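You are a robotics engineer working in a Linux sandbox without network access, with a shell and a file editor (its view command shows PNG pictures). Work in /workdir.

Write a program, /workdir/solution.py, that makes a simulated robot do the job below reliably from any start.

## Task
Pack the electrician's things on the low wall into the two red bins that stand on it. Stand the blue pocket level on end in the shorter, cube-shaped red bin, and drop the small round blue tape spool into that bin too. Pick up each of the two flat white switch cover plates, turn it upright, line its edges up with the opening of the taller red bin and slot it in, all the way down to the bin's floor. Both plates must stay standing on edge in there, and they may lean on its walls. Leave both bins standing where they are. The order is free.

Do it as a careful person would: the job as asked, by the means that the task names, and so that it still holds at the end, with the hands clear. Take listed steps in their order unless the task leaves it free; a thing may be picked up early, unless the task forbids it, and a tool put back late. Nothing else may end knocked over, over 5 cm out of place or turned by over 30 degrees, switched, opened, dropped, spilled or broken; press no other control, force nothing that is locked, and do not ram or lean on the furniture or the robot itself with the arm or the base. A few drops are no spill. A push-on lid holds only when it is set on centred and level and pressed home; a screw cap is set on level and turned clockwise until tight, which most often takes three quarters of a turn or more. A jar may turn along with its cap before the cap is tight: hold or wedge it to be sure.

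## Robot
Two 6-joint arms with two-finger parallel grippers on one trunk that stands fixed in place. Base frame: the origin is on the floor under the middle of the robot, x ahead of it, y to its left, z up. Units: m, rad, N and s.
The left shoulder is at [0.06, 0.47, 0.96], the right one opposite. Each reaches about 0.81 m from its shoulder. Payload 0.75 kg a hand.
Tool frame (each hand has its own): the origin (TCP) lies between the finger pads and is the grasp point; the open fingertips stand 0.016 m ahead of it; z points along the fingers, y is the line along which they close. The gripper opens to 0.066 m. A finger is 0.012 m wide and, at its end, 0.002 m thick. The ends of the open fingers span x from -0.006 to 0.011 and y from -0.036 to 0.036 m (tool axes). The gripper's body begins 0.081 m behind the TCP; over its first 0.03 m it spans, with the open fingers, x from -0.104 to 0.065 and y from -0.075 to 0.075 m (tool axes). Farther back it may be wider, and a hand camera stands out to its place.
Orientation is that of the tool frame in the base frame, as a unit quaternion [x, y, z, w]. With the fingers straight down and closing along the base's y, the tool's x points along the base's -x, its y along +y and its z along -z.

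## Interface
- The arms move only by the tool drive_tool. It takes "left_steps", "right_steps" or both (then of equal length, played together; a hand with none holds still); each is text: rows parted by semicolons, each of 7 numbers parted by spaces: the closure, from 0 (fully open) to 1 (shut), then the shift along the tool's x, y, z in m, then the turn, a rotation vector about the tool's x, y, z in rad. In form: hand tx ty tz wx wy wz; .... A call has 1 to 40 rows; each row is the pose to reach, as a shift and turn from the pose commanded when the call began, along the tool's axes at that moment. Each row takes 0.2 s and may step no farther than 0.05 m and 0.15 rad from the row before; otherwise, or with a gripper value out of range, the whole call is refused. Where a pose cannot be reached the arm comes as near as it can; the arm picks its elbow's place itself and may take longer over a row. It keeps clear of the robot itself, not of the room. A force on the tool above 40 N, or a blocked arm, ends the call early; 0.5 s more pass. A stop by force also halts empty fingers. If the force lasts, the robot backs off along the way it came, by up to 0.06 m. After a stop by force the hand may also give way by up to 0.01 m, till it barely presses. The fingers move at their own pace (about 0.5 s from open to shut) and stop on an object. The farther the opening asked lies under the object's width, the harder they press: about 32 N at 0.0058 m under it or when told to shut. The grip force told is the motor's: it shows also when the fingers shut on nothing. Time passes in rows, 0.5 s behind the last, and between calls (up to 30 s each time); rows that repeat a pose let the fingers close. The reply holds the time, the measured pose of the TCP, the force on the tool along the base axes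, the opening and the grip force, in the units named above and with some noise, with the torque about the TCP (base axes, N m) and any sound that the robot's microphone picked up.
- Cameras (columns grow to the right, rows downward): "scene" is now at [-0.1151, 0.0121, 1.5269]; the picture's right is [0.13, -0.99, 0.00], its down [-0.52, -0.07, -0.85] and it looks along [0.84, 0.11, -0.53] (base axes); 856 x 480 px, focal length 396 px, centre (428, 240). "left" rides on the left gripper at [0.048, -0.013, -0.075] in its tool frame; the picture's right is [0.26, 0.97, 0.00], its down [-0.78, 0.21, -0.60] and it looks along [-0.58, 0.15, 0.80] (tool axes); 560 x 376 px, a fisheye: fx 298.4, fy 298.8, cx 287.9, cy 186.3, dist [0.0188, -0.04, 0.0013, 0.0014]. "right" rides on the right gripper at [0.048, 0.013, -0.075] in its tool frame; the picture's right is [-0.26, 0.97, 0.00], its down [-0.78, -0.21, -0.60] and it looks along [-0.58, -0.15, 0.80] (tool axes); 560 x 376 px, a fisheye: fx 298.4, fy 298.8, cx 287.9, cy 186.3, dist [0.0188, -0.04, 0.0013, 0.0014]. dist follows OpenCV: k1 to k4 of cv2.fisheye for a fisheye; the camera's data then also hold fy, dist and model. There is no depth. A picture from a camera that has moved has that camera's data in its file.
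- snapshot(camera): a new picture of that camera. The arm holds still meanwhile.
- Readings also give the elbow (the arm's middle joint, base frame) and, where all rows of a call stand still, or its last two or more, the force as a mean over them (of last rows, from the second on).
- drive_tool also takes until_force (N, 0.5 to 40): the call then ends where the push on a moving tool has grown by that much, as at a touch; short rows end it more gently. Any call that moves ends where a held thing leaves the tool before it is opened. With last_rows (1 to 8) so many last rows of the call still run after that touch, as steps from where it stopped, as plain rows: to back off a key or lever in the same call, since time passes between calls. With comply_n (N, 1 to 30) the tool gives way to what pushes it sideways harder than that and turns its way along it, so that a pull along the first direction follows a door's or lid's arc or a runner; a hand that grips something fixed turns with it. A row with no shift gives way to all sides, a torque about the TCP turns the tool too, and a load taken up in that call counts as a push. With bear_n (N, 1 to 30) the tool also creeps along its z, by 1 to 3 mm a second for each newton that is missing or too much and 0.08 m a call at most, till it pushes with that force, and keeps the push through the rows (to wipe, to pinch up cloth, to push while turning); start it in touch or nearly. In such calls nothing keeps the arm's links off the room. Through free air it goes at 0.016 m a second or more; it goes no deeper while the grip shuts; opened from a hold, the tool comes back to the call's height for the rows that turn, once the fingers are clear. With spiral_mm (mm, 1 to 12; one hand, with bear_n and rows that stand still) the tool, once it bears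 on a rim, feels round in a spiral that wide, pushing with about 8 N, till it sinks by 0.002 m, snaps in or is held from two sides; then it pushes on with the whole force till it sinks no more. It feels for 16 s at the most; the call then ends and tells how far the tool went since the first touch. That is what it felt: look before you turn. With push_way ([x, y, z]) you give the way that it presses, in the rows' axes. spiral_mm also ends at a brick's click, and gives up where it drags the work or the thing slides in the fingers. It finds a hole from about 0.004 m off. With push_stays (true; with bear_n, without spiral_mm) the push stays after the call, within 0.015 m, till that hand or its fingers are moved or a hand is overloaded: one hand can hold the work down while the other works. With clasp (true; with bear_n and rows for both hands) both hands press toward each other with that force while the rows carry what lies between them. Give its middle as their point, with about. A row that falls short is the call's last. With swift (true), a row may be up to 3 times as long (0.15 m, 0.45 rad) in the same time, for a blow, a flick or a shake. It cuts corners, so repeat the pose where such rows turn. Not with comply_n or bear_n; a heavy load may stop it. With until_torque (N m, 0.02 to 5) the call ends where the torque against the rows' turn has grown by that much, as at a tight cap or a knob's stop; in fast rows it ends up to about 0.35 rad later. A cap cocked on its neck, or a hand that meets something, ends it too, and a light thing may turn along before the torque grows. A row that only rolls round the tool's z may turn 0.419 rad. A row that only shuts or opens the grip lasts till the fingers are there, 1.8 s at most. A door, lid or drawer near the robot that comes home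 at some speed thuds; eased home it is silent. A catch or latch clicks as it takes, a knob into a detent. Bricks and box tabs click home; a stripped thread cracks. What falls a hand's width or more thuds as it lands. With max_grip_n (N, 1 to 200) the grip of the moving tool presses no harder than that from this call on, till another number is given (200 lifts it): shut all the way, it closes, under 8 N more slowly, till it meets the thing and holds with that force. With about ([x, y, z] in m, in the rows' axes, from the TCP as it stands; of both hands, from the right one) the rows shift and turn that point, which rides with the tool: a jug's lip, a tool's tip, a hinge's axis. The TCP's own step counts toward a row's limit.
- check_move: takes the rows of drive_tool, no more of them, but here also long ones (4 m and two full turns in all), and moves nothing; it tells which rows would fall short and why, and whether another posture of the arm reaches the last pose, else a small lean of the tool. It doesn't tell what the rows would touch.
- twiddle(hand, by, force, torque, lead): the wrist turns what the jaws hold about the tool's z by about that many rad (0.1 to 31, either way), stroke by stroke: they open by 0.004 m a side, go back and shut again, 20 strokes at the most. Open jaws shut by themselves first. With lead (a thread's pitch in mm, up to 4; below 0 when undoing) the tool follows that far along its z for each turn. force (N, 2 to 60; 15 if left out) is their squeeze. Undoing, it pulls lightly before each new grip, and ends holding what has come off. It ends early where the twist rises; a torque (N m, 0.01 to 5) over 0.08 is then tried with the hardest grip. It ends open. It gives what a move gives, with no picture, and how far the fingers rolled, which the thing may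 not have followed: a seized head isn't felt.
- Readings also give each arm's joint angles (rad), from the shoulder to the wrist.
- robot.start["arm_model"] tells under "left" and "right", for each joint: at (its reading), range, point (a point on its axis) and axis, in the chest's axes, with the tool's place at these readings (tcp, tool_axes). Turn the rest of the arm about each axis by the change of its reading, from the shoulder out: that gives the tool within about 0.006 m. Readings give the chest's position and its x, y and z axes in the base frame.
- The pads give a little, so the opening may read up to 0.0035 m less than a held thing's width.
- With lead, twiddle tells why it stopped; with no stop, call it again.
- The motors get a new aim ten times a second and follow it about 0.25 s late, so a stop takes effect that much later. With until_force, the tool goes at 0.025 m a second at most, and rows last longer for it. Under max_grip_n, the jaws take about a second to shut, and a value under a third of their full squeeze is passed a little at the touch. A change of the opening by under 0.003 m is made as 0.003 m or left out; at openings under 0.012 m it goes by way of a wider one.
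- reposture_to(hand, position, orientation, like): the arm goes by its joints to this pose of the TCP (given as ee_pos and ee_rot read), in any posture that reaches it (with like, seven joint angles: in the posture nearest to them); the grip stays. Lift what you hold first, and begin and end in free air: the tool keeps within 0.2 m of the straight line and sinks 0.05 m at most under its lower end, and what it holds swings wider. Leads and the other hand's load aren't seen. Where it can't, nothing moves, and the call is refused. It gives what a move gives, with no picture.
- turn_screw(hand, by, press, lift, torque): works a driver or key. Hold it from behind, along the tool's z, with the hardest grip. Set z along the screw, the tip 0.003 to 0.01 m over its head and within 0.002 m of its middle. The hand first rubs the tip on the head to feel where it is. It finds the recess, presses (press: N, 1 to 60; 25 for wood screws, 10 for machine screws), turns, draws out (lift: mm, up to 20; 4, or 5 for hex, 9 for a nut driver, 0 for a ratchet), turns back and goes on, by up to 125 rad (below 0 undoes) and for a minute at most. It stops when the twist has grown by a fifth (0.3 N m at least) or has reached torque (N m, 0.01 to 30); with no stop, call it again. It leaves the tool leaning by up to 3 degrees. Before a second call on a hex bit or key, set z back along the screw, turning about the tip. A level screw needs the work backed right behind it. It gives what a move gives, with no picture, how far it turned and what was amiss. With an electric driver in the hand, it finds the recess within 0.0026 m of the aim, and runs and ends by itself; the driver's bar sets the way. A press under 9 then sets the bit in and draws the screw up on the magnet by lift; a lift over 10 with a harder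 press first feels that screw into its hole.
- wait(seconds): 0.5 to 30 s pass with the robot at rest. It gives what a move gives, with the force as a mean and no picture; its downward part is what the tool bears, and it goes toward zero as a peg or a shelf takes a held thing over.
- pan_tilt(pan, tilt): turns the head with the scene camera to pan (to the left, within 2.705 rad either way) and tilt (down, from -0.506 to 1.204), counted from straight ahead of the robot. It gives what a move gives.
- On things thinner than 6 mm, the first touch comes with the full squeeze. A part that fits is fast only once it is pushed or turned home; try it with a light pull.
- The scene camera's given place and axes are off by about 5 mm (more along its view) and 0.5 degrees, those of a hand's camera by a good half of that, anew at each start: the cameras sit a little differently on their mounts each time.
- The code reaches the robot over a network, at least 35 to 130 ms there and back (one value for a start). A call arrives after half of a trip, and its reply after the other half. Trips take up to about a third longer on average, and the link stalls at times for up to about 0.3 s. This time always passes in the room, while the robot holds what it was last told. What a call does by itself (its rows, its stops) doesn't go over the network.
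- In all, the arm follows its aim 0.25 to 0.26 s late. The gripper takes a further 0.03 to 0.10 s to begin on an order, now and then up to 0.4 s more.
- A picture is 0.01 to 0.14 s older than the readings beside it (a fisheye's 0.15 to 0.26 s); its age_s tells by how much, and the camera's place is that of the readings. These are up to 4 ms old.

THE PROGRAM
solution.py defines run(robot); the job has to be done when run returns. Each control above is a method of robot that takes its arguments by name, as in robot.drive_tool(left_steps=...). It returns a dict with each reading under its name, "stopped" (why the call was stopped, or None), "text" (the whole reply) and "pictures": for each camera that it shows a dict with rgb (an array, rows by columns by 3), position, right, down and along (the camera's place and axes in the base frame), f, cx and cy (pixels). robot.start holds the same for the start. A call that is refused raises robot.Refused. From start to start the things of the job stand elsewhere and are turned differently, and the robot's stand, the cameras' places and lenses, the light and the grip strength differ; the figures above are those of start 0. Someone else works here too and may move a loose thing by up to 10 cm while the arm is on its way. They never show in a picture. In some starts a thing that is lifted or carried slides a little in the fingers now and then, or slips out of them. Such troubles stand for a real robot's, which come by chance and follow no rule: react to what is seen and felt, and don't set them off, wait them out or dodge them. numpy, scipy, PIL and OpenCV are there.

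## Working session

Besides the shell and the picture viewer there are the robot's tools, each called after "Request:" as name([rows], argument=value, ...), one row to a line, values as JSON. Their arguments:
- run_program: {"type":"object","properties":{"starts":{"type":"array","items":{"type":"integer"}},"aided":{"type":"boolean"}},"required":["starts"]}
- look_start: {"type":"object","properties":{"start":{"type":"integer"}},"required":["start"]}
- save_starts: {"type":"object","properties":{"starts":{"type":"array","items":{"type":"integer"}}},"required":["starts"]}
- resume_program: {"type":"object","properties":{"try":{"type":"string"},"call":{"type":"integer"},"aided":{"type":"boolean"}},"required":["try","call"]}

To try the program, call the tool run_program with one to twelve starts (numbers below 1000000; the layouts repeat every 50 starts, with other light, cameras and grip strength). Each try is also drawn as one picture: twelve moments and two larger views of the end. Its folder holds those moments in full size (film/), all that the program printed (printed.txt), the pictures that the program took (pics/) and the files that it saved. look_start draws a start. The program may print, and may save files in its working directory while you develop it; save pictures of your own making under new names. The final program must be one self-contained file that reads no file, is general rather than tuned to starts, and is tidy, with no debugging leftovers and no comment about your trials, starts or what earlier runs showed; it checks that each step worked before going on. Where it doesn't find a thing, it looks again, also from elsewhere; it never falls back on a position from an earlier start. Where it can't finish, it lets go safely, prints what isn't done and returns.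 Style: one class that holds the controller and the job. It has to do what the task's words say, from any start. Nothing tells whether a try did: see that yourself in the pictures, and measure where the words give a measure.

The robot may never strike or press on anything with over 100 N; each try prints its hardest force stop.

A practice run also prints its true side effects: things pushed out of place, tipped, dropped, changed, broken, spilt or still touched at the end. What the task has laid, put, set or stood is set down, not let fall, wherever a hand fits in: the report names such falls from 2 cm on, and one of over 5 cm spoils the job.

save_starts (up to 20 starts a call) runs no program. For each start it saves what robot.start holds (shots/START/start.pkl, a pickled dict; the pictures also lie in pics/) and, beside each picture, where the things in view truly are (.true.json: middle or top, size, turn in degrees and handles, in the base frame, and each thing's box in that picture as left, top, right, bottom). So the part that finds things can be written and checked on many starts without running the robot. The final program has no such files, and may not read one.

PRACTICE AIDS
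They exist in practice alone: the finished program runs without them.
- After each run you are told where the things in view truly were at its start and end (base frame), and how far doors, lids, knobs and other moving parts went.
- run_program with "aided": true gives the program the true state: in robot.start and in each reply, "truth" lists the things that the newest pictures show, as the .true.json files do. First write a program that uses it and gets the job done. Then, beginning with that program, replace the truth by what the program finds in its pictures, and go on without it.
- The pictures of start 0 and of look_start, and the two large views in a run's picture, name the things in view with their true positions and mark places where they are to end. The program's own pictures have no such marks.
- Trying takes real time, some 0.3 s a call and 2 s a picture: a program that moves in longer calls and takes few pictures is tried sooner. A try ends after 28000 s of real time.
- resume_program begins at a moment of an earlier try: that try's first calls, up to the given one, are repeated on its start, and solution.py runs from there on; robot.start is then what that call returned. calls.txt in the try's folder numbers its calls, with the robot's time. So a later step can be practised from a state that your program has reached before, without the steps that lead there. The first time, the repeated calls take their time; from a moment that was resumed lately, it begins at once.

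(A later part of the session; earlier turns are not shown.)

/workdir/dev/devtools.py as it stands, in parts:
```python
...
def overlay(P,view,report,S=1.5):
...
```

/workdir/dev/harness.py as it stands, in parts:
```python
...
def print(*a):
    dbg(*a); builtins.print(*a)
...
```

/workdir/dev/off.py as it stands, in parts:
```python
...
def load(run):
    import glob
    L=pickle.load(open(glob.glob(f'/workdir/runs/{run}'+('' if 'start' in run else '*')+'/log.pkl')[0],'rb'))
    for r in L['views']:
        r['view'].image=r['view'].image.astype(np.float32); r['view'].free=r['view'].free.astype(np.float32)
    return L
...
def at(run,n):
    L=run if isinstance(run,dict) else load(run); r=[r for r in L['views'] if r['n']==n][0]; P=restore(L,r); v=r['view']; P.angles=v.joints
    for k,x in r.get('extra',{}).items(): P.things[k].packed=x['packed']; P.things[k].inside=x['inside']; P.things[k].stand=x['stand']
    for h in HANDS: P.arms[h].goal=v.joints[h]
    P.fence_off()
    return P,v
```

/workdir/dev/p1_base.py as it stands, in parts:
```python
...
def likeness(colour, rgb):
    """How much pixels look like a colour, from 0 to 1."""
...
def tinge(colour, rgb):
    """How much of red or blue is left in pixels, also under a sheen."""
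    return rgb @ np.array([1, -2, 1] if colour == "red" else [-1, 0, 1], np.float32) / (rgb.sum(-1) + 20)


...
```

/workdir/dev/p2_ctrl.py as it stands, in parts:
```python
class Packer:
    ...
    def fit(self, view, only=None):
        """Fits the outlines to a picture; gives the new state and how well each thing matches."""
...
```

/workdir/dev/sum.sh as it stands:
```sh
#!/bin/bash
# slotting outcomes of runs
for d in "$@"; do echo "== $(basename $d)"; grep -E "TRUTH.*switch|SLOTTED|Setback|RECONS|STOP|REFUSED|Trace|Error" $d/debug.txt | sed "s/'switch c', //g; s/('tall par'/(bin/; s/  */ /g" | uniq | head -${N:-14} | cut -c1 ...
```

Request:
run_program(starts=[15,16,17,18,19,20,21,22,23,25,27,28], aided=true)

```text
start 15: the program ran to its end; ended at 305 s after 258 calls; force stops 0; side effects: none; picture: runs/023_start15/film.png
truly, at the start (base frame, m): pocket level middle [0.572, 0.197, 0.883], turned -88.0 degrees; thread tape spool middle [0.596, 0.027, 0.878], turned -145.0 degrees; switch cover plate middle [0.557, -0.323, 0.875], turned -2.0 degrees; switch cover plate middle [0.56, -0.447, 0.875], turned -90.0 degrees; tall parts bin middle [0.589, -0.13, 0.939], turned -90.0 degrees
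truly, at the end (base frame, m): pocket level middle [0.617, 0.342, 0.961], turned 150.0 degrees; parts bin top [0.588, 0.367, 0.876], turned 2.0 degrees; thread tape spool middle [0.579, 0.373, 0.882], turned -147.0 degrees; switch cover plate middle [0.567, -0.129, 0.931], turned 1.0 degrees; tall parts bin top [0.588, -0.132, 0.876], turned -89.0 degrees; switch cover plate middle [0.576, -0.134, 0.931], turned 2.0 degrees; bottle cap middle [0.575, -0.691, 1.162], turned -90.0 degrees; steel water bottle middle [0.575, -0.691, 0.997], turned -90.0 degrees; shed door key middle [0.531, 0.619, 0.873], turned to -0.0 degrees (shut -22.0, open 22.0); sealed wire nut pack middle [0.564, -0.576, 0.906], turned -100.0 degrees; key bunch middle [0.57, 0.557, 0.879], turned -90.0 degrees; side door key middle [0.57, 0.639, 0.873], turned to 0.0 degrees (shut -22.0, open 22.0); parts bin middle [0.588, 0.367, 0.919], turned 2.0 degrees; front door key middle [0.609, 0.619, 0.873], turned to 0.0 degrees (shut -22.0, open 22.0)
truly, parts that move: shed door key turns from -22 (shut) to 22 (open) degrees: -0 at the start, -0 to -0 on the way, -0 at the end; side door key turns from -22 (shut) to 22 (open) degrees: 0 at the start, 0 to 0 on the way, 0 at the end; front door key turns from -22 (shut) to 22 (open) degrees: 0 at the start, 0 to 0 on the way, 0 at the end
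calls 258 pictures 59 real 292 s sim 305.2

start 16: the program ran to its end; ended at 341 s after 266 calls; force stops 0; side effects: none; picture: runs/023_start16/film.png
truly, at the start (base frame, m): pocket level middle [0.562, 0.23, 0.883], turned -130.0 degrees; thread tape spool middle [0.594, -0.019, 0.878], turned -150.0 degrees; switch cover plate middle [0.557, -0.326, 0.875], turned -179.0 degrees; switch cover plate middle [0.56, -0.447, 0.875], turned -90.0 degrees; tall parts bin middle [0.569, -0.126, 0.939], turned 19.0 degrees
truly, at the end (base frame, m): pocket level middle [0.595, 0.374, 0.961], turned -38.0 degrees; parts bin top [0.566, 0.395, 0.876], turned -177.0 degrees; thread tape spool middle [0.55, 0.406, 0.882], turned -128.0 degrees; switch cover plate middle [0.567, -0.119, 0.933], turned 116.0 degrees; tall parts bin top [0.569, -0.126, 0.876], turned 19.0 degrees; switch cover plate middle [0.574, -0.146, 0.931], turned 109.0 degrees; bottle cap middle [0.575, -0.691, 1.162], turned -90.0 degrees; steel water bottle middle [0.575, -0.691, 0.997], turned -90.0 degrees; sealed wire nut pack middle [0.564, -0.576, 0.906], turned -100.0 degrees; shed door key middle [0.531, 0.619, 0.873], turned to -0.0 degrees (shut -22.0, open 22.0); key bunch middle [0.57, 0.557, 0.879], turned -90.0 degrees; parts bin middle [0.566, 0.395, 0.919], turned -177.0 degrees; side door key middle [0.57, 0.639, 0.873], turned to 0.0 degrees (shut -22.0, open 22.0)
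truly, parts that move: shed door key turns from -22 (shut) to 22 (open) degrees: -0 at the start, -0 to -0 on the way, -0 at the end; side door key turns from -22 (shut) to 22 (open) degrees: 0 at the start, 0 to 0 on the way, 0 at the end; front door key turns from -22 (shut) to 22 (open) degrees: 0 at the start, 0 to 0 on the way, 0 at the end
calls 266 pictures 59 real 302 s sim 341.3

start 17: the program ran to its end; ended at 554 s after 455 calls; force stops 2, the hardest at 63 N; side effects: none; picture: runs/023_start17/film.png
truly, at the start (base frame, m): pocket level middle [0.576, 0.192, 0.883], turned -130.0 degrees; thread tape spool middle [0.546, -0.07, 0.878], turned -155.0 degrees; switch cover plate middle [0.557, -0.31, 0.875], turned 179.0 degrees; switch cover plate middle [0.56, -0.447, 0.875], turned -90.0 degrees; tall parts bin middle [0.586, -0.189, 0.939], turned 179.0 degrees
truly, at the end (base frame, m): pocket level middle [0.555, 0.147, 0.888], turned -114.0 degrees; parts bin top [0.57, 0.346, 0.876], turned 4.0 degrees; thread tape spool middle [0.568, 0.35, 0.882], turned -149.0 degrees; tall parts bin top [0.586, -0.19, 0.876], turned 179.0 degrees; switch cover plate middle [0.591, -0.203, 0.931], turned 89.0 degrees; bottle cap middle [0.575, -0.691, 1.162], turned -90.0 degrees; steel water bottle middle [0.575, -0.691, 0.997], turned -90.0 degrees; shed door key middle [0.531, 0.619, 0.873], turned to -0.0 degrees (shut -22.0, open 22.0); sealed wire nut pack middle [0.564, -0.576, 0.906], turned -100.0 degrees; key bunch middle [0.57, 0.557, 0.879], turned -90.0 degrees; side door key middle [0.57, 0.639, 0.873], turned to 0.0 degrees (shut -22.0, open 22.0); parts bin middle [0.57, 0.346, 0.919], turned 4.0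 degrees
truly, parts that move: front door key turns from -22 (shut) to 22 (open) degrees: 0 at the start, 0 to 0 on the way, 0 at the end; shed door key turns from -22 (shut) to 22 (open) degrees: -0 at the start, -0 to -0 on the way, -0 at the end; side door key turns from -22 (shut) to 22 (open) degrees: 0 at the start, 0 to 0 on the way, 0 at the end
Setback: the level isn't where it was
Setback: the level isn't where it was
Setback: the level isn't where it was
Setback: the left arm was stopped: stopped in row 1 (left hand): the force on the tool passed its limit at 40 N (the readings are from after the stop); the commanded pose is now the measured one
Setback: the left arm was stopped: stopped in row 1 (left hand): the force on the tool passed its limit at 63 N (the readings are from after the stop); the commanded pose is now the measured one
Setback: the first plate isn't where it was
Setback: the fingers didn't close on the level
Setback: the fingers didn't close on the level
Setback: the fingers didn't close on the level
Setback: the fingers didn't close on the level
Setback: the fingers didn't close on the level
Setback: the left hand finds no way to reach the spool
Setback: the left hand finds no way to reach the spool
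Setback: the left hand finds no way to reach the spool
Setback: the cube bin isn't where it was
Not done: the level isn't packed.
calls 455 pictures 98 real 474 s sim 554.4

start 18: the program ran to its end; ended at 295 s after 254 calls; force stops 0; side effects: none; picture: runs/023_start18/film.png
truly, at the start (base frame, m): pocket level middle [0.545, 0.228, 0.883], turned -75.0 degrees; thread tape spool middle [0.54, 0.078, 0.878], turned -79.0 degrees; switch cover plate middle [0.569, -0.315, 0.875], turned -172.0 degrees; switch cover plate middle [0.56, -0.447, 0.875], turned -90.0 degrees; tall parts bin middle [0.559, -0.105, 0.939], turned 168.0 degrees
truly, at the end (base frame, m): pocket level middle [0.581, 0.384, 0.961], turned -48.0 degrees; parts bin top [0.555, 0.403, 0.876], turned 99.0 degrees; thread tape spool middle [0.54, 0.414, 0.882], turned -74.0 degrees; tall parts bin top [0.565, -0.11, 0.876], turned 168.0 degrees; switch cover plate middle [0.568, -0.109, 0.924], turned 78.0 degrees; bottle cap middle [0.575, -0.69, 1.162], turned -90.0 degrees; steel water bottle middle [0.575, -0.69, 0.997], turned -90.0 degrees; shed door key middle [0.531, 0.619, 0.873], turned to -0.0 degrees (shut -22.0, open 22.0); sealed wire nut pack middle [0.565, -0.576, 0.906], turned -101.0 degrees; parts bin middle [0.555, 0.403, 0.919], turned 99.0 degrees; key bunch middle [0.57, 0.557, 0.879], turned -90.0 degrees; side door key middle [0.57, 0.639, 0.873], turned to 0.0 degrees (shut -22.0, open 22.0)
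truly, parts that move: shed door key turns from -22 (shut) to 22 (open) degrees: -0 at the start, -0 to -0 on the way, -0 at the end; side door key turns from -22 (shut) to 22 (open) degrees: 0 at the start, 0 to 0 on the way, 0 at the end; front door key turns from -22 (shut) to 22 (open) degrees: 0 at the start, 0 to 0 on the way, 0 at the end
The first plate is in its bin, but has come to lean by over 30 degrees.
The second plate is in its bin, but has come to lean by over 30 degrees.
calls 254 pictures 59 real 294 s sim 295.3

start 19: the program ran to its end; ended at 327 s after 271 calls; force stops 0; side effects: none; picture: runs/023_start19/film.png
truly, at the start (base frame, m): pocket level middle [0.529, 0.223, 0.883], turned 87.0 degrees; thread tape spool middle [0.535, -0.034, 0.878], turned -168.0 degrees; switch cover plate middle [0.55, -0.33, 0.875], turned -90.0 degrees; tall parts bin top [0.559, -0.169, 0.876], turned 156.0 degrees; switch cover plate middle [0.56, -0.447, 0.875], turned -90.0 degrees; tall parts bin middle [0.559, -0.169, 0.939], turned 156.0 degrees
truly, at the end (base frame, m): pocket level middle [0.581, 0.378, 0.961], turned 133.0 degrees; parts bin top [0.552, 0.399, 0.876], turned 5.0 degrees; thread tape spool middle [0.543, 0.405, 0.882], turned -156.0 degrees; tall parts bin top [0.559, -0.17, 0.876], turned 156.0 degrees; switch cover plate middle [0.554, -0.185, 0.931], turned -114.0 degrees; bottle cap middle [0.575, -0.691, 1.162], turned -90.0 degrees; steel water bottle middle [0.575, -0.691, 0.997], turned -90.0 degrees; sealed wire nut pack middle [0.564, -0.576, 0.906], turned -100.0 degrees; shed door key middle [0.531, 0.619, 0.873], turned to -0.0 degrees (shut -22.0, open 22.0); parts bin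 middle [0.552, 0.399, 0.919], turned 5.0 degrees; key bunch middle [0.57, 0.557, 0.879], turned -90.0 degrees; side door key middle [0.57, 0.639, 0.873], turned to 0.0 degrees (shut -22.0, open 22.0)
truly, parts that move: front door key turns from -22 (shut) to 22 (open) degrees: 0 at the start, 0 to 0 on the way, 0 at the end; shed door key turns from -22 (shut) to 22 (open) degrees: -0 at the start, -0 to -0 on the way, -0 at the end; side door key turns from -22 (shut) to 22 (open) degrees: 0 at the start, 0 to 0 on the way, 0 at the end
calls 271 pictures 63 real 305 s sim 326.6

start 20: the program ran to its end; ended at 565 s after 504 calls; force stops 0; side effects: switch cover on the floor; picture: runs/023_start20/film.png
truly, at the start (base frame, m): pocket level middle [0.556, 0.284, 0.883], turned -93.0 degrees; thread tape spool middle [0.567, 0.056, 0.878], turned -144.0 degrees; switch cover plate middle [0.545, -0.298, 0.875], turned 90.0 degrees; tall parts bin top [0.563, -0.102, 0.876], turned -78.0 degrees; switch cover plate middle [0.56, -0.447, 0.875], turned -90.0 degrees; tall parts bin middle [0.563, -0.102, 0.939], turned -78.0 degrees; shed door key middle [0.531, 0.619, 0.873], turned to -0.0 degrees (shut -22.0, open 22.0); side door key middle [0.57, 0.639, 0.873], turned to 0.0 degrees (shut -22.0, open 22.0); key bunch middle [0.57, 0.557, 0.879], turned -90.0 degrees
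truly, at the end (base frame, m): pocket level middle [0.609, 0.416, 0.961], turned -36.0 degrees; parts bin top [0.585, 0.44, 0.876], turned -179.0 degrees; switch cover plate middle [0.577, -0.078, 0.922], turned 18.0 degrees; switch cover plate middle [0.332, -0.025, 0.003], turned -55.0 degrees; bottle cap middle [0.575, -0.69, 1.162], turned -90.0 degrees; steel water bottle middle [0.575, -0.69, 0.997], turned -90.0 degrees; shed door key middle [0.531, 0.619, 0.873], turned to -0.0 degrees (shut -22.0, open 22.0); sealed wire nut pack middle [0.572, -0.575, 0.906], turned -107.0 degrees; key bunch middle [0.57, 0.557, 0.879], turned -90.0 degrees; parts bin middle [0.585, 0.44, 0.919], turned -179.0 degrees; side door key middle [0.57, 0.639, 0.873], turned to 0.0 degrees (shut -22.0, open 22.0)
truly, parts that move: shed door key turns from -22 (shut) to 22 (open) degrees: -0 at the start, -0 to -0 on the way, -0 at the end; side door key turns from -22 (shut) to 22 (open) degrees: 0 at the start, 0 to 0 on the way, 0 at the end; front door key turns from -22 (shut) to 22 (open) degrees: 0 at the start, 0 to 0 on the way, 0 at the end
Setback: the tall bin isn't where it was
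Setback: the tall bin isn't where it was
Setback: the right hand finds no way to reach the tall bin
Setback: the right hand finds no way to reach the tall bin
Setback: the right hand finds no way to reach the tall bin
Setback: no way found to slot the first plate in
Setback: the first plate isn't found
Setback: no way found to slot the first plate in
Setback: the first plate isn't found
Setback: the first plate isn't found
Not done: the first plate isn't packed.
calls 504 pictures 128 real 501 s sim 565.3

start 21: the program ran to its end; ended at 362 s after 306 calls; force stops 0; side effects: none; picture: runs/023_start21/film.png
truly, at the start (base frame, m): pocket level middle [0.566, 0.233, 0.883], turned 93.0 degrees; thread tape spool middle [0.539, 0.053, 0.878], turned -75.0 degrees; switch cover plate middle [0.55, -0.33, 0.875], turned -90.0 degrees; switch cover plate middle [0.56, -0.447, 0.875], turned -90.0 degrees; tall parts bin middle [0.563, -0.175, 0.939], turned -137.0 degrees; parts bin middle [0.57, 0.42, 0.919], turned -90.0 degrees
truly, at the end (base frame, m): pocket level middle [0.597, 0.396, 0.961], turned -41.0 degrees; parts bin top [0.57, 0.42, 0.876], turned -90.0 degrees; thread tape spool middle [0.56, 0.43, 0.882], turned -70.0 degrees; switch cover plate middle [0.575, -0.19, 0.93], turned -48.0 degrees; tall parts bin top [0.563, -0.177, 0.876], turned -138.0 degrees; switch cover plate middle [0.57, -0.187, 0.93], turned -48.0 degrees; bottle cap middle [0.575, -0.691, 1.162], turned -90.0 degrees; steel water bottle middle [0.575, -0.691, 0.997], turned -90.0 degrees; sealed wire nut pack middle [0.564, -0.576, 0.906], turned -100.0 degrees; shed door key middle [0.531, 0.619, 0.873], turned to -0.0 degrees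 (shut -22.0, open 22.0); parts bin middle [0.57, 0.42, 0.919], turned -90.0 degrees; key bunch middle [0.57, 0.557, 0.879], turned -90.0 degrees; side door key middle [0.57, 0.639, 0.873], turned to 0.0 degrees (shut -22.0, open 22.0)
truly, parts that move: shed door key turns from -22 (shut) to 22 (open) degrees: -0 at the start, -0 to -0 on the way, -0 at the end; side door key turns from -22 (shut) to 22 (open) degrees: 0 at the start, 0 to 0 on the way, 0 at the end; front door key turns from -22 (shut) to 22 (open) degrees: 0 at the start, 0 to 0 on the way, 0 at the end
Setback: the second plate isn't where it was
calls 306 pictures 74 real 335 s sim 362.1

start 22: the program ran to its end; ended at 427 s after 367 calls; force stops 1, the hardest at 40 N; side effects: none; picture: runs/023_start22/film.png
truly, at the start (base frame, m): pocket level middle [0.555, 0.202, 0.883], turned 58.0 degrees; thread tape spool middle [0.574, 0.037, 0.878], turned -86.0 degrees; switch cover plate middle [0.555, -0.291, 0.875], turned -100.0 degrees; switch cover plate middle [0.56, -0.447, 0.875], turned -90.0 degrees; tall parts bin middle [0.566, -0.138, 0.939], turned 109.0 degrees
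truly, at the end (base frame, m): pocket level middle [0.61, 0.367, 0.961], turned -145.0 degrees; parts bin top [0.573, 0.366, 0.876], turned 40.0 degrees; thread tape spool middle [0.557, 0.365, 0.882], turned -50.0 degrees; tall parts bin top [0.565, -0.152, 0.876], turned 113.0 degrees; bottle cap middle [0.575, -0.691, 1.162], turned -90.0 degrees; steel water bottle middle [0.575, -0.691, 0.997], turned -90.0 degrees; sealed wire nut pack middle [0.564, -0.576, 0.906], turned -100.0 degrees; shed door key middle [0.531, 0.619, 0.873], turned to -0.0 degrees (shut -22.0, open 22.0); key bunch middle [0.57, 0.557, 0.879], turned -90.0 degrees; side door key middle [0.57, 0.639, 0.873], turned to 0.0 degrees (shut -22.0, open 22.0); parts bin middle [0.574, 0.366, 0.919], turned 40.0 degrees
truly, parts that move: shed door key turns from -22 (shut) to 22 (open) degrees: -0 at the start, -0 to -0 on the way, -0 at the end; side door key turns from -22 (shut) to 22 (open) degrees: 0 at the start, 0 to 0 on the way, 0 at the end; front door key turns from -22 (shut) to 22 (open) degrees: 0 at the start, 0 to 0 on the way, 0 at the end
Setback: the left arm was stopped: stopped (left hand): the held thing left the tool; the commanded pose is now the measured one
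Setback: the spool isn't where it was
Setback: the left arm was stopped: stopped in row 3 (left hand): the held thing left the tool; the commanded pose is now the measured one
Setback: the right arm was stopped: stopped in row 3 (right hand): the force on the tool passed its limit at 40 N (the readings are from after the stop); the commanded pose is now the measured one
calls 367 pictures 87 real 389 s sim 426.5

start 23: the program ran to its end; ended at 398 s after 315 calls; force stops 0; side effects: none; picture: runs/023_start23/film.png
truly, at the start (base frame, m): pocket level middle [0.575, 0.262, 0.883], turned 106.0 degrees; thread tape spool middle [0.56, -0.038, 0.878], turned -164.0 degrees; switch cover plate middle [0.55, -0.33, 0.875], turned -90.0 degrees; switch cover plate middle [0.56, -0.447, 0.875], turned -90.0 degrees; tall parts bin middle [0.554, -0.196, 0.939], turned 78.0 degrees; shed door key middle [0.531, 0.619, 0.873], turned to -0.0 degrees (shut -22.0, open 22.0); side door key middle [0.57, 0.639, 0.873], turned to 0.0 degrees (shut -22.0, open 22.0); key bunch middle [0.57, 0.557, 0.879], turned -90.0 degrees
truly, at the end (base frame, m): pocket level middle [0.597, 0.398, 0.961], turned 140.0 degrees; parts bin top [0.57, 0.42, 0.876], turned -90.0 degrees; thread tape spool middle [0.557, 0.432, 0.882], turned -152.0 degrees; tall parts bin top [0.554, -0.196, 0.876], turned 78.0 degrees; bottle cap middle [0.575, -0.691, 1.162], turned -90.0 degrees; steel water bottle middle [0.575, -0.691, 0.997], turned -90.0 degrees; sealed wire nut pack middle [0.564, -0.576, 0.906], turned -100.0 degrees; shed door key middle [0.531, 0.619, 0.873], turned to -0.0 degrees (shut -22.0, open 22.0); parts bin middle [0.57, 0.42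, 0.919], turned -90.0 degrees; key bunch middle [0.57, 0.557, 0.879], turned -90.0 degrees; side door key middle [0.57, 0.639, 0.873], turned to 0.0 degrees (shut -22.0, open 22.0)
truly, parts that move: shed door key turns from -22 (shut) to 22 (open) degrees: -0 at the start, -0 to -0 on the way, -0 at the end; side door key turns from -22 (shut) to 22 (open) degrees: 0 at the start, 0 to 0 on the way, 0 at the end; front door key turns from -22 (shut) to 22 (open) degrees: 0 at the start, 0 to 0 on the way, 0 at the end
Setback: the left arm was stopped: stopped (left hand): the held thing left the tool; the commanded pose is now the measured one
calls 315 pictures 77 real 358 s sim 397.5

start 25: the program ran to its end; ended at 349 s after 303 calls; force stops 0; side effects: none; picture: runs/023_start25/film.png
truly, at the start (base frame, m): pocket level middle [0.56, 0.247, 0.883], turned -82.0 degrees; thread tape spool middle [0.539, 0.116, 0.878], turned -95.0 degrees; switch cover plate middle [0.55, -0.33, 0.875], turned -90.0 degrees; switch cover plate middle [0.56, -0.447, 0.875], turned -90.0 degrees; tall parts bin middle [0.573, -0.192, 0.939], turned -145.0 degrees
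truly, at the end (base frame, m): pocket level middle [0.594, 0.399, 0.961], turned 39.0 degrees; parts bin top [0.563, 0.411, 0.876], turned -72.0 degrees; thread tape spool middle [0.551, 0.415, 0.882], turned -81.0 degrees; tall parts bin top [0.572, -0.191, 0.876], turned -145.0 degrees; bottle cap middle [0.575, -0.691, 1.162], turned -90.0 degrees; steel water bottle middle [0.575, -0.691, 0.997], turned -90.0 degrees; sealed wire nut pack middle [0.558, -0.577, 0.906], turned -96.0 degrees; shed door key middle [0.531, 0.619, 0.873], turned to -0.0 degrees (shut -22.0, open 22.0); parts bin middle [0.563, 0.411, 0.919], turned -72.0 degrees; key bunch middle [0.57, 0.557, 0.879], turned -90.0 degrees; side door key middle [0.57, 0.639, 0.873], turned to 0.0 degrees (shut -22.0, open 22.0)
truly, parts that move: shed door key turns from -22 (shut) to 22 (open) degrees: -0 at the start, -0 to -0 on the way, -0 at the end; side door key turns from -22 (shut) to 22 (open) degrees: 0 at the start, 0 to 0 on the way, 0 at the end; front door key turns from -22 (shut) to 22 (open) degrees: 0 at the start, 0 to 0 on the way, 0 at the end
The second plate is in its bin, but has come to lean by over 30 degrees.
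calls 303 pictures 73 real 334 s sim 348.5

start 27: the program ran to its end; ended at 413 s after 360 calls; force stops 0; side effects: none; picture: runs/023_start27/film.png
truly, at the start (base frame, m): pocket level middle [0.535, 0.306, 0.883], turned -83.0 degrees; thread tape spool middle [0.599, 0.137, 0.878], turned -150.0 degrees; switch cover plate middle [0.55, -0.23, 0.875], turned -90.0 degrees; switch cover plate middle [0.56, -0.347, 0.875], turned -90.0 degrees; bottle cap middle [0.575, -0.59, 1.162], turned -90.0 degrees; steel water bottle middle [0.575, -0.59, 0.997], turned -90.0 degrees; sealed wire nut pack middle [0.564, -0.476, 0.906], turned -100.0 degrees; tall parts bin middle [0.579, -0.007, 0.939], turned -128.0 degrees
truly, at the end (base frame, m): pocket level middle [0.584, 0.536, 0.961], turned 49.0 degrees; parts bin top [0.558, 0.512, 0.876], turned -95.0 degrees; thread tape spool middle [0.55, 0.504, 0.882], turned -85.0 degrees; switch cover plate middle [0.585, -0.006, 0.933], turned 143.0 degrees; bottle cap middle [0.575, -0.59, 1.162], turned -90.0 degrees; steel water bottle middle [0.575, -0.59, 0.997], turned -90.0 degrees; parts bin middle [0.558, 0.512, 0.919], turned -95.0 degrees; sealed wire nut pack middle [0.564, -0.476, 0.906], turned -100.0 degrees; shed door key middle [0.531, 0.719, 0.873], turned to -0.0 degrees (shut -22.0, open 22.0); key bunch middle [0.57, 0.657, 0.879], turned -90.0 degrees; brad box middle [0.575, -0.782, 0.939], turned -62.0 degrees; pin nail box middle [0.585, -0.7, 0.881], turned 10.0 degrees
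truly, parts that move: shed door key turns from -22 (shut) to 22 (open) degrees: -0 at the start, -0 to -0 on the way, -0 at the end; front door key turns from -22 (shut) to 22 (open) degrees: 0 at the start, 0 to 0 on the way, 0 at the end; side door key turns from -22 (shut) to 22 (open) degrees: 0 at the start, 0 to 0 on the way, 0 at the end
Setback: the left arm was stopped: stopped (left hand): the held thing left the tool; the commanded pose is now the measured one
calls 360 pictures 89 real 371 s sim 412.8

start 28: the program ran to its end; ended at 295 s after 268 calls; force stops 0; side effects: none; picture: runs/023_start28/film.png
truly, at the start (base frame, m): pocket level middle [0.568, 0.386, 0.883], turned -141.0 degrees; thread tape spool middle [0.583, 0.144, 0.878], turned 174.0 degrees; switch cover plate middle [0.578, -0.133, 0.875], turned -156.0 degrees; switch cover plate middle [0.571, -0.344, 0.875], turned 172.0 degrees; bottle cap middle [0.575, -0.59, 1.162], turned -90.0 degrees; steel water bottle middle [0.575, -0.59, 0.997], turned -90.0 degrees; sealed wire nut pack middle [0.564, -0.476, 0.906], turned -100.0 degrees; tall parts bin middle [0.586, 0.027, 0.939], turned -80.0 degrees
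truly, at the end (base frame, m): pocket level middle [0.611, 0.553, 0.961], turned 31.0 degrees; parts bin top [0.585, 0.531, 0.876], turned 177.0 degrees; thread tape spool middle [0.587, 0.517, 0.882], turned -86.0 degrees; switch cover plate middle [0.601, 0.005, 0.931], turned -81.0 degrees; tall parts bin top [0.598, 0.028, 0.876], turned -82.0 degrees; switch cover plate middle [0.532, -0.33, 0.875], turned -171.0 degrees; bottle cap middle [0.575, -0.59, 1.162], turned -90.0 degrees; steel water bottle middle [0.575, -0.59, 0.997], turned -90.0 degrees; sealed wire nut pack middle [0.564, -0.476, 0.906], turned -100.0 degrees; parts bin middle [0.585, 0.531, 0.919], turned 177.0 degrees; shed door key middle [0.531, 0.719, 0.873], turned to -0.0 degrees (shut -22.0, open 22.0); key bunch middle [0.57, 0.657, 0.879], turned -90.0 degrees; brad box middle [0.575, -0.782, 0.939], turned -62.0 degrees
truly, parts that move: shed door key turns from -22 (shut) to 22 (open) degrees: -0 at the start, -0 to -0 on the way, -0 at the end; front door key turns from -22 (shut) to 22 (open) degrees: 0 at the start, 0 to 0 on the way, 0 at the end; side door key turns from -22 (shut) to 22 (open) degrees: 0 at the start, 0 to 0 on the way, 0 at the end
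Setback: the spool isn't where it was
Setback: the right hand finds no way to reach the tall bin
Setback: the right hand finds no way to reach the tall bin
Setback: the right hand finds no way to reach the tall bin
Setback: the right hand finds no way to reach the tall bin
Setback: the right hand finds no way to reach the tall bin
Setback: no way found to slot the second plate in
Setback: no way found to slot the second plate in
Setback: no way found to slot the second plate in
Setback: no way found to slot the second plate in
Setback: no way found to slot the second plate in
Not done: the second plate isn't packed.
calls 268 pictures 65 real 305 s sim 294.4
```

```bash
cd /workdir/dev; N=40 W=170 ./sum.sh ../runs/023_start* | grep -v -E "TRUTH|RECONS" | uniq
```

```text
== 023_start15
 SLOTTED second plate planned [0. 2. 5.] est [ 0. 21. -9.] lean 17 true [ 2. 22. -7.]
 SLOTTED first plate planned [ 0. -8. 5.] est [ -1. 13. -10.] lean 19 true [ 3. 21. -8.] [-2. 12. -8.]
== 023_start16
 SLOTTED second plate planned [0. 0. 5.] est [ 0. 7. -6.] lean 0 true [ 1. 8. -6.]
 SLOTTED first plate planned [ 0. -2. -5.] est [ -1. -21. -9.] lean 17 true [ 0. 7. -6.] [ -2. -21. -8.]
== 023_start17
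Setback: the level isn't where it was
 STOP 58 stopped in row 1 (left hand): the force on the tool passed its limit at 40 N (the readings are from after the stop); the commanded pose is now the measured one
Setback: the left arm was stopped: stopped in row 1 (left hand): the force on the tool passed its limit at 40 N (the readings are from after the stop); the commanded pose
 STOP 79 stopped in row 1 (left hand): the force on the tool passed its limit at 63 N (the readings are from after the stop); the commanded pose is now the measured one
Setback: the left arm was stopped: stopped in row 1 (left hand): the force on the tool passed its limit at 63 N (the readings are from after the stop); the commanded pose
 SLOTTED second plate planned [180. -2. -5.] est [-1. 21. -9.] lean 17 true [-0. 21. -8.]
Setback: the first plate isn't where it was
 SLOTTED first plate planned [180. 6. -6.] est [-1. 14. -9.] lean 18 true [-0. 20. -8.] [-5. 13. -8.]
Setback: the fingers didn't close on the level
Setback: the left hand finds no way to reach the spool
Setback: the cube bin isn't where it was
== 023_start18
 SLOTTED second plate planned [180. -0. -5.] est [ 0. 4. -17.] lean 35 true [ 1. 1. -17.]
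 SLOTTED first plate planned [180. 12. 5.] est [ -0. -1. -17.] lean 35 true [ -0. 5. -15.] [ -3. -2. -15.]
== 023_start19
 SLOTTED second plate planned [180. -2. -5.] est [ 0. 22. -9.] lean 15 true [-1. 22. -7.]
 SLOTTED first plate planned [180. -0. -5.] est [-1. 16. -9.] lean 16 true [ 0. 22. -8.] [-1. 16. -8.]
== 023_start20
 SLOTTED second plate planned [0. 2. 6.] est [ -1. 18. -10.] lean 19 true [-5. 19. -8.]
Setback: the tall bin isn't where it was
Setback: the right hand finds no way to reach the tall bin
Setback: no way found to slot the first plate in
Setback: the first plate isn't found
Setback: no way found to slot the first plate in
Setback: the first plate isn't found
== 023_start21
Setback: the second plate isn't where it was
 SLOTTED second plate planned [ 0. -0. -5.] est [ 0. -19. -10.] lean 19 true [ 1. -18. -9.]
 SLOTTED first plate planned [ 0. 8. -5.] est [ 0. -13. -10.] lean 19 true [ 0. -18. -9.] [ -2. -12. -9.]
== 023_start22
 STOP 31 stopped (left hand): the held thing left the tool; the commanded pose is now the measured one
Setback: the left arm was stopped: stopped (left hand): the held thing left the tool; the commanded pose is now the measured one
Setback: the spool isn't where it was
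 STOP 123 stopped in row 3 (left hand): the held thing left the tool; the commanded pose is now the measured one
Setback: the left arm was stopped: stopped in row 3 (left hand): the held thing left the tool; the commanded pose is now the measured one
 SLOTTED first plate planned [0. 2. 8.] est [-1. 21. -9.] lean 17 true [-4. 22. -8.]
 STOP 355 stopped in row 3 (right hand): the force on the tool passed its limit at 40 N (the readings are from after the stop); the commanded pose is now the measured one
Setback: the right arm was stopped: stopped in row 3 (right hand): the force on the tool passed its limit at 40 N (the readings are from after the stop); the commanded po
 SLOTTED second plate planned [ 0. -6. 8.] est [ -0. 7. -12.] lean 26 true [-2. 18. -9.] [ -3. 7. -10.]
== 023_start23
 STOP 32 stopped (left hand): the held thing left the tool; the commanded pose is now the measured one
Setback: the left arm was stopped: stopped (left hand): the held thing left the tool; the commanded pose is now the measured one
 SLOTTED second plate planned [0. 2. 5.] est [ 0. 23. -8.] lean 14 true [ 2. 20. -8.]
 SLOTTED first plate planned [ 0. -4. 6.] est [ 0. 16. -9.] lean 16 true [ 2. 21. -8.] [ 2. 15. -8.]
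== 023_start25
 SLOTTED second plate planned [ 0. -0. -5.] est [ 0. 5. -17.] lean 35 true [ -0. 1. -17.]
 SLOTTED first plate planned [ 0. -12. -5.] est [ -2. -32. -7.] lean 5 true [ -1. 1. -10.]
== 023_start27
 STOP 31 stopped (left hand): the held thing left the tool; the commanded pose is now the measured one
Setback: the left arm was stopped: stopped (left hand): the held thing left the tool; the commanded pose is now the measured one
 SLOTTED second plate planned [0. 2. 5.] est [ 1. 22. -9.] lean 15 true [ 2. 23. -7.]
 SLOTTED first plate planned [ 0. -8. 5.] est [ 0. -5. -6.] lean 0 true [ 2. 24. -7.] [ 4. -5. -6.]
== 023_start28
Setback: the spool isn't where it was
 SLOTTED first plate planned [270. -7. -6.] est [-23. 0. -10.] lean 19 true [-23. 0. -8.]
Setback: the right hand finds no way to reach the tall bin
Setback: no way found to slot the second plate in
```

```bash
cd /workdir/dev; sed -n 1,48p ../runs/023_start17/debug.txt | cut -c1-210
```

```text
 v03 c11 scene sur 1 wall 1.00/42; tall 0.87/56; cube 0.87/49 (2,0,0,-0°); leve 0.88/39 (2,-1,-0,0°); spoo 0.89/24 (4,-3,0,0°); firs 0.96/32 (-0,-5,-0,0°); seco 0.64/33 (3,-4,-0,-0°);
 v04 c15 left sur 5 wall 1.00/40; cube 0.71/136 (2,2,0,0°); leve 0.92/69 (3,-0,-0,-0°);
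 v05 c18 left sur 7 cube 0.75/139 (3,3,0,0°); leve 0.35/100 (3,1,-0,-0°);
  PLAN level 0.2s ('cl 0.0127', array([ 0.76,  0.8 ,  0.85, -0.57,  1.47,  1.67]), '')
   RECONSIDER v6 level 0.42/0.12/123 False moved 0 mm 0°
Setback: the level isn't where it was
 v07 c26 scene sur 0 wall 0.99/42; tall 0.85/55; cube 0.91/49 (3,3,0,0°); leve 0.88/39 (3,1,-0,-0°); spoo 0.90/24 (5,-1,0,0°); firs 0.96/32 (1,-4,-0,0°); seco 0.67/32 (4,-3,-0,-0°);
  PLAN level 0.1s ('cl 0.0127', array([ 0.76,  0.8 ,  0.85, -0.57,  1.47,  1.67]), '')
   RECONSIDER v8 level 0.43/0.12/123 False moved 0 mm 0°
Setback: the level isn't where it was
 v09 c35 scene sur 0 wall 0.99/42; tall 0.86/55; cube 0.92/49 (3,3,0,-0°); leve 0.89/39 (3,1,-0,-0°); spoo 0.89/24 (5,-1,0,0°); firs 0.96/32 (1,-4,-0,0°); seco 0.67/32 (4,-3,-0,-0°);
  PLAN level 0.2s ('cl 0.0127', array([ 0.76,  0.8 ,  0.84, -0.57,  1.47,  1.67]), '')
   RECONSIDER v10 level 0.43/0.12/122 False moved 0 mm 0°
Setback: the level isn't where it was
 v11 c44 scene sur 0 wall 0.99/42; tall 0.83/55; cube 0.92/49 (3,3,0,-0°); leve 0.88/39 (3,1,-0,-0°); spoo 0.90/24 (5,-1,0,0°); firs 0.96/32 (1,-4,-0,-0°); seco 0.68/32 (4,-3,-0,-0°);
  PLAN level 0.1s ('cl 0.0127', array([ 0.76,  0.8 ,  0.84, -0.57,  1.47,  1.67]), '')
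 v12 c48 left sur 7 wall 0.00/14; cube 0.30/89 (4,2,0,-0°); leve 0.13/123 (5,0,-0,0°);
 v13 c51 left sur 8 cube 0.31/95 (3,2,0,-0°); leve 0.39/120 (3,1,-0,0°);
 v14 c54 left sur 0 cube 0.45/96 (3,2,0,-0°); leve 0.18/115 (3,1,-0,0°);
   STOP 58 stopped in row 1 (left hand): the force on the tool passed its limit at 40 N (the readings are from after the stop); the commanded pose is now the measured one
Setback: the left arm was stopped: stopped in row 1 (left hand): the force on the tool passed its limit at 40 N (the readings are from after the stop); the commanded pose is now the measured one
   c60 gap 0.066 -> 0.0659
 v15 c65 scene sur 0 wall 0.99/42; tall 0.86/55; cube 0.92/49 (3,2,0,-0°); leve 0.91/40 (4,0,-0,-0°); spoo 0.89/24 (5,-1,0,0°); firs 0.96/32 (1,-5,-0,-0°); seco 0.68/32 (4,-3,-0,-0°);
  PLAN level 1.4s ('cl 0.0103', array([ 0.8 ,  0.86,  0.72, -0.57,  1.54,  1.78]), '')
 v16 c69 left sur 13 wall 0.93/10; cube 0.40/101 (4,2,0,-0°); leve 0.31/128 (3,-0,-0,-0°);
 v17 c72 left sur 1 cube 0.34/103 (3,2,0,-0°); leve 0.16/119 (3,0,-0,-0°);
 v18 c75 left sur 2 cube 0.28/106 (3,2,0,-0°); leve 0.11/115 (2,0,-0,-0°);
   STOP 79 stopped in row 1 (left hand): the force on the tool passed its limit at 63 N (the readings are from after the stop); the commanded pose is now the measured one
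Setback: the left arm was stopped: stopped in row 1 (left hand): the force on the tool passed its limit at 63 N (the readings are from after the stop); the commanded pose is now the measured one
   c81 gap 0.066 -> 0.0655
 v19 c86 scene sur 0 wall 0.99/42; tall 0.86/55; cube 0.89/49 (3,2,0,-0°); leve 0.81/43 (8,2,-5,-1°); spoo 0.89/24 (5,-2,0,0°); firs 0.96/32 (1,-5,-0,0°); seco 0.67/32 (4,-4,-0,-0°);
 v20 c89 right sur 3 wall 0.99/51; tall 0.77/89 (3,-2,1,-1°); leve 0.75/5 (8,2,-5,-1°); spoo 0.59/18 (4,-1,0,0°); firs 0.91/87 (2,-5,-0,0°); seco 0.92/114 (3,-3,-0,-0°);
 v21 c92 right sur 4 tall 0.91/112 (2,-3,1,-0°); spoo 0.98/6 (4,-1,0,0°); firs 0.95/76 (2,-5,-0,-0°); seco 0.93/111 (3,-3,-0,-0°);
  PLAN second plate 0.3s ('cl 0.0121', array([0.31, 0.62, 1.05, 0.  , 1.46, 1.9 ]), '')
 v22 c95 right sur 11 firs 0.95/125 (0,-3,-0,-0°); seco 0.90/121 (1,-3,-0,-0°);
 v23 c98 right sur 1 firs 0.97/127 (-0,-3,-0,-0°); seco 0.96/117 (1,-3,-0,-0°);
 v24 c101 right sur 0 firs 0.99/127 (-0,-3,-0,-0°); seco 0.78/114 (0,-3,-0,-0°);
 v25 c105 right sur 2 firs 0.93/110 (-1,-3,-0,-0°); seco 0.93/119 (0,-3,-0,-0°);
  PLAN second plate 0.0s ('cl 0.0086', array([ 0.86,  0.47,  2.33,  1.14, -1.44, -1.87]), '')
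   c106 gap 0.036 -> 0.0359
 v26 c114 right sur 1 tall 0.96/64 (0,-3,1,-0°);
 v27 c116 scene sur 1 wall 0.99/33; tall 0.81/56 (0,-2,1,-0°); cube 0.92/49 (0,2,0,-0°); leve 0.82/43 (5,2,-5,-1°); spoo 0.85/24 (2,-1,0,0°); firs 0.85/27 (-1,-4,-0,-0°); seco 0.88/22 (0,-4,-0,-0°);
 v28 c119 scene sur 0 wall 0.93/33; tall 0.86/56 (0,-2,1,-0°); cube 0.89/49 (0,2,0,-0°); leve 0.82/43 (5,2,-5,-1°); spoo 0.86/24 (2,-1,0,0°); firs 0.83/20 (-1,-4,-0,-0°); seco 0.79/23 (0,-4,-0,0°);
 v29 c122 scene sur 0 wall 0.93/33; tall 0.86/56 (0,-2,1,-0°); cube 0.89/49 (1,2,0,-0°); leve 0.82/43 (6,2,-5,-1°); spoo 0.86/24 (2,-1,0,0°); firs 0.85/18 (-1,-4,-0,-0°); seco 0.83/21 (-0,-4,-0,0°);
   c123 gap 0.000 -> 0.0044
 v30 c126 scene sur 1 wall 0.99/31; tall 0.80/56 (0,-2,1,-0°); cube 0.89/49 (1,2,0,-0°); leve 0.81/43 (6,2,-5,-1°); spoo 0.87/24 (2,-1,0,0°); firs 0.94/19 (-1,-4,-0,-0°); seco 0.91/22 (-0,-3,-1,0°);
  PLAN tall bin 0.3s ('cl 0.0055', array([ 0.48,  0.36,  0.91, -0.06,  1.3 , -2.63]), (array([ 3.142e+00, -2.000e-03, -8.700e-02]), 0.011, 16))
   ROUTE [(543, -314, 910), (548, -314, 1002), (553, -309, 1038), (557, -286, 1063), (562, -263, 1080), (567, -240, 1090), (572, -217, 1084)]
```

```bash
cd /workdir/dev; python3 - <<'E'
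exec(open('off.py').read())
L=load('023_start17'); out=[]
for n in (4,5,6,13):
    P,v=at(L,n); r=P.fit(v); out.append(overlay(P,v,r.report,1.25))
    print(n,{k:(round(q.match,2),round(q.worst,2),q.shown) for k,q in r.report.items() if q.shown}, P.state[6:12]*1e3)
cv2.imwrite('/tmp/a.png',np.vstack([np.hstack(out[:2]),np.hstack(out[2:])]))
E
```

```text
4 {'wall': (np.float64(1.0), np.float64(1.0), 40), 'cube bin': (np.float64(0.79), np.float64(0.71), 136), 'level': (np.float64(0.92), np.float64(0.92), 69)} [-2.31  1.89  2.54 -1.64 -2.33  2.12]
5 {'cube bin': (np.float64(0.59), np.float64(0.43), 121), 'level': (np.float64(0.88), np.float64(0.38), 101)} [-2.44  1.88  2.55 -1.63 -1.19  2.28]
6 {'wall': (np.float64(0.0), np.float64(0.0), 15), 'cube bin': (np.float64(0.09), np.float64(0.16), 91), 'level': (np.float64(0.42), np.float64(0.12), 123)} [-1.83  2.22  2.47  1.6  -6.75  1.13]
13 {'cube bin': (np.float64(0.15), np.float64(0.27), 96), 'level': (np.float64(0.26), np.float64(0.22), 120)} [-1.88  2.29  2.48  2.39 -6.24  1.42]
```

View /tmp/a.png

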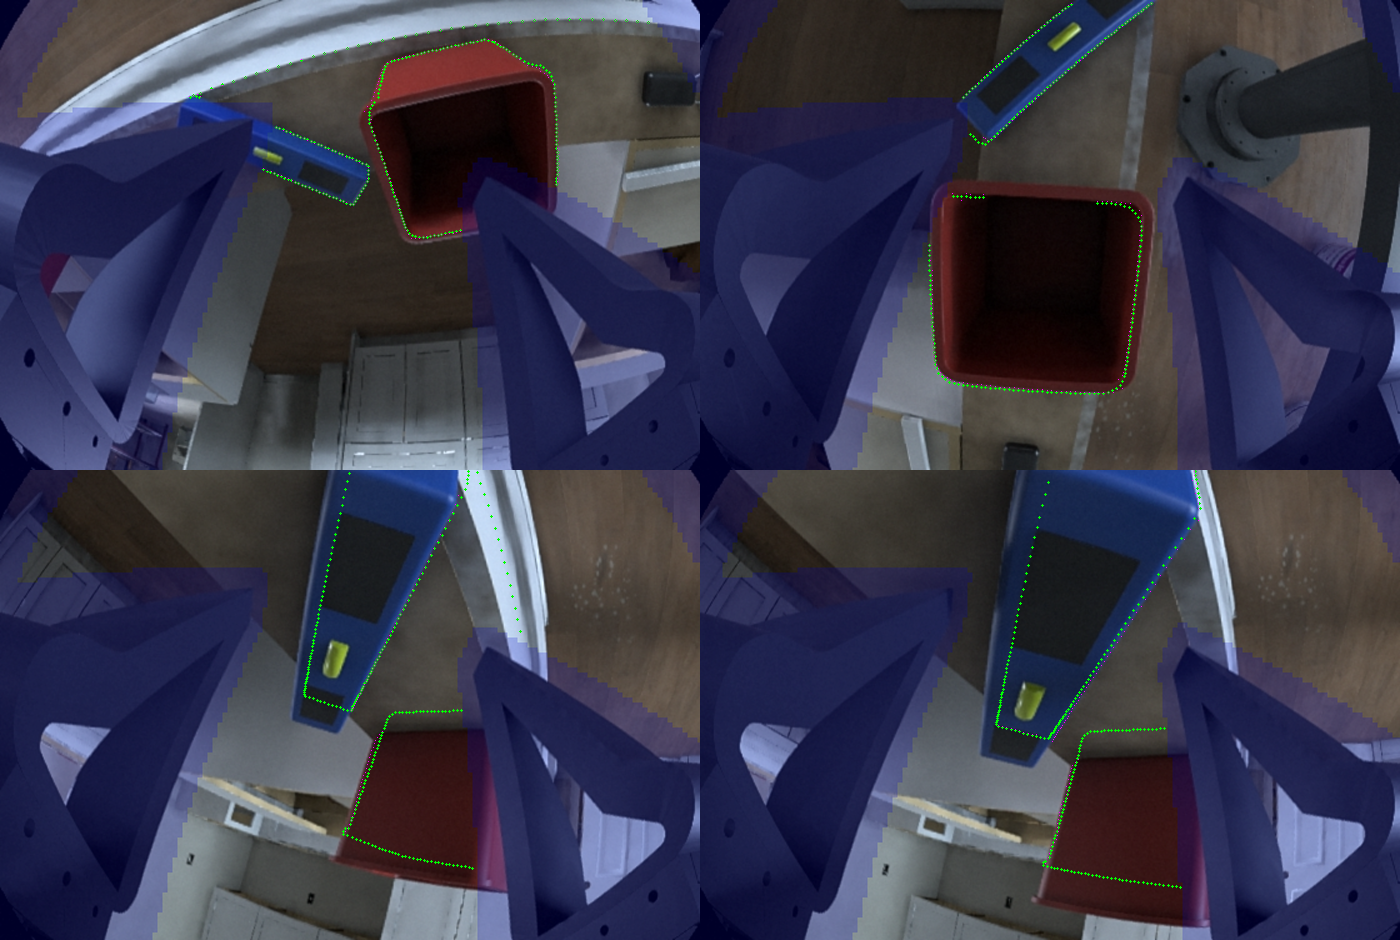

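```bash
cd /workdir/dev; python3 - <<'E'
exec(open('off.py').read())
np.set_printoptions(precision=2,suppress=True,linewidth=220)
L=load('023_start17')
P,v=at(L,4); im=v.image
print('left rim, row 125'); 
for c in range(296,322,2): p=im[124:127,c].mean(0); print(c,p.round(),'like %.2f tinge %.2f r-g %.2f'%(likeness('red',p),tinge('red',p),(p[0]-p[1])/(p.sum()+20)))
print('bottom rim, col 345')
for r in range(180,202,2): p=im[r,344:347].mean(0); print(r,p.round(),'like %.2f tinge %.2f r-g %.2f'%(likeness('red',p),tinge('red',p),(p[0]-p[1])/(p.sum()+20)))
P,v5=at(L,5)
f=lambda a:np.repeat(np.clip(a*255,0,255)[...,None],3,2)
rows=[]
for w in (v,v5):
    i=cv2.GaussianBlur(w.image,None,.8)[20:330,150:480]
    rows.append(np.hstack([np.clip(i*1.5,0,255),f(likeness('red',i)),f(tinge('red',i)*4+.2),f((i[...,0]-i[...,1])/(i.sum(-1)+20)*3)]))
cv2.imwrite('/tmp/a.png',np.vstack(rows)[...,::-1])
E
```

```text
left rim, row 125
296 [60. 40. 40.] like 0.00 tinge 0.12 r-g 0.12
298 [73. 39. 39.] like 0.15 tinge 0.20 r-g 0.20
300 [75. 38. 39.] like 0.25 tinge 0.22 r-g 0.22
302 [74. 38. 38.] like 0.21 tinge 0.21 r-g 0.21
304 [73. 35. 36.] like 0.38 tinge 0.24 r-g 0.23
306 [46. 12. 12.] like 1.00 tinge 0.37 r-g 0.38
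308 [42. 11. 11.] like 1.00 tinge 0.36 r-g 0.37
310 [41. 11. 10.] like 1.00 tinge 0.37 r-g 0.37
312 [41. 11. 10.] like 1.00 tinge 0.35 r-g 0.37
314 [42. 11. 10.] like 1.00 tinge 0.36 r-g 0.37
316 [40. 10.  9.] like 1.00 tinge 0.38 r-g 0.39
318 [40.  9.  9.] like 1.00 tinge 0.38 r-g 0.39
320 [36. 10.  9.] like 1.00 tinge 0.34 r-g 0.35
bottom rim, col 345
180 [75. 27. 27.] like 1.00 tinge 0.32 r-g 0.32
182 [93. 36. 35.] like 0.94 tinge 0.31 r-g 0.31
184 [104.  40.  38.] like 0.98 tinge 0.31 r-g 0.32
186 [105.  41.  39.] like 0.97 tinge 0.31 r-g 0.32
188 [95. 41. 41.] like 0.68 tinge 0.28 r-g 0.28
190 [79. 44. 46.] like 0.06 tinge 0.20 r-g 0.19
192 [93. 76. 81.] like 0.00 tinge 0.08 r-g 0.06
194 [54. 45. 44.] like 0.00 tinge 0.05 r-g 0.06
196 [42. 35. 29.] like 0.00 tinge 0.01 r-g 0.06
198 [44. 36. 30.] like 0.00 tinge 0.01 r-g 0.06
200 [42. 36. 30.] like 0.00 tinge -0.00 r-g 0.05[ WARN:0@0.683] global loadsave.cpp:1063 imwrite_ Unsupported depth image for selected encoder is fallbacked to CV_8U.
```

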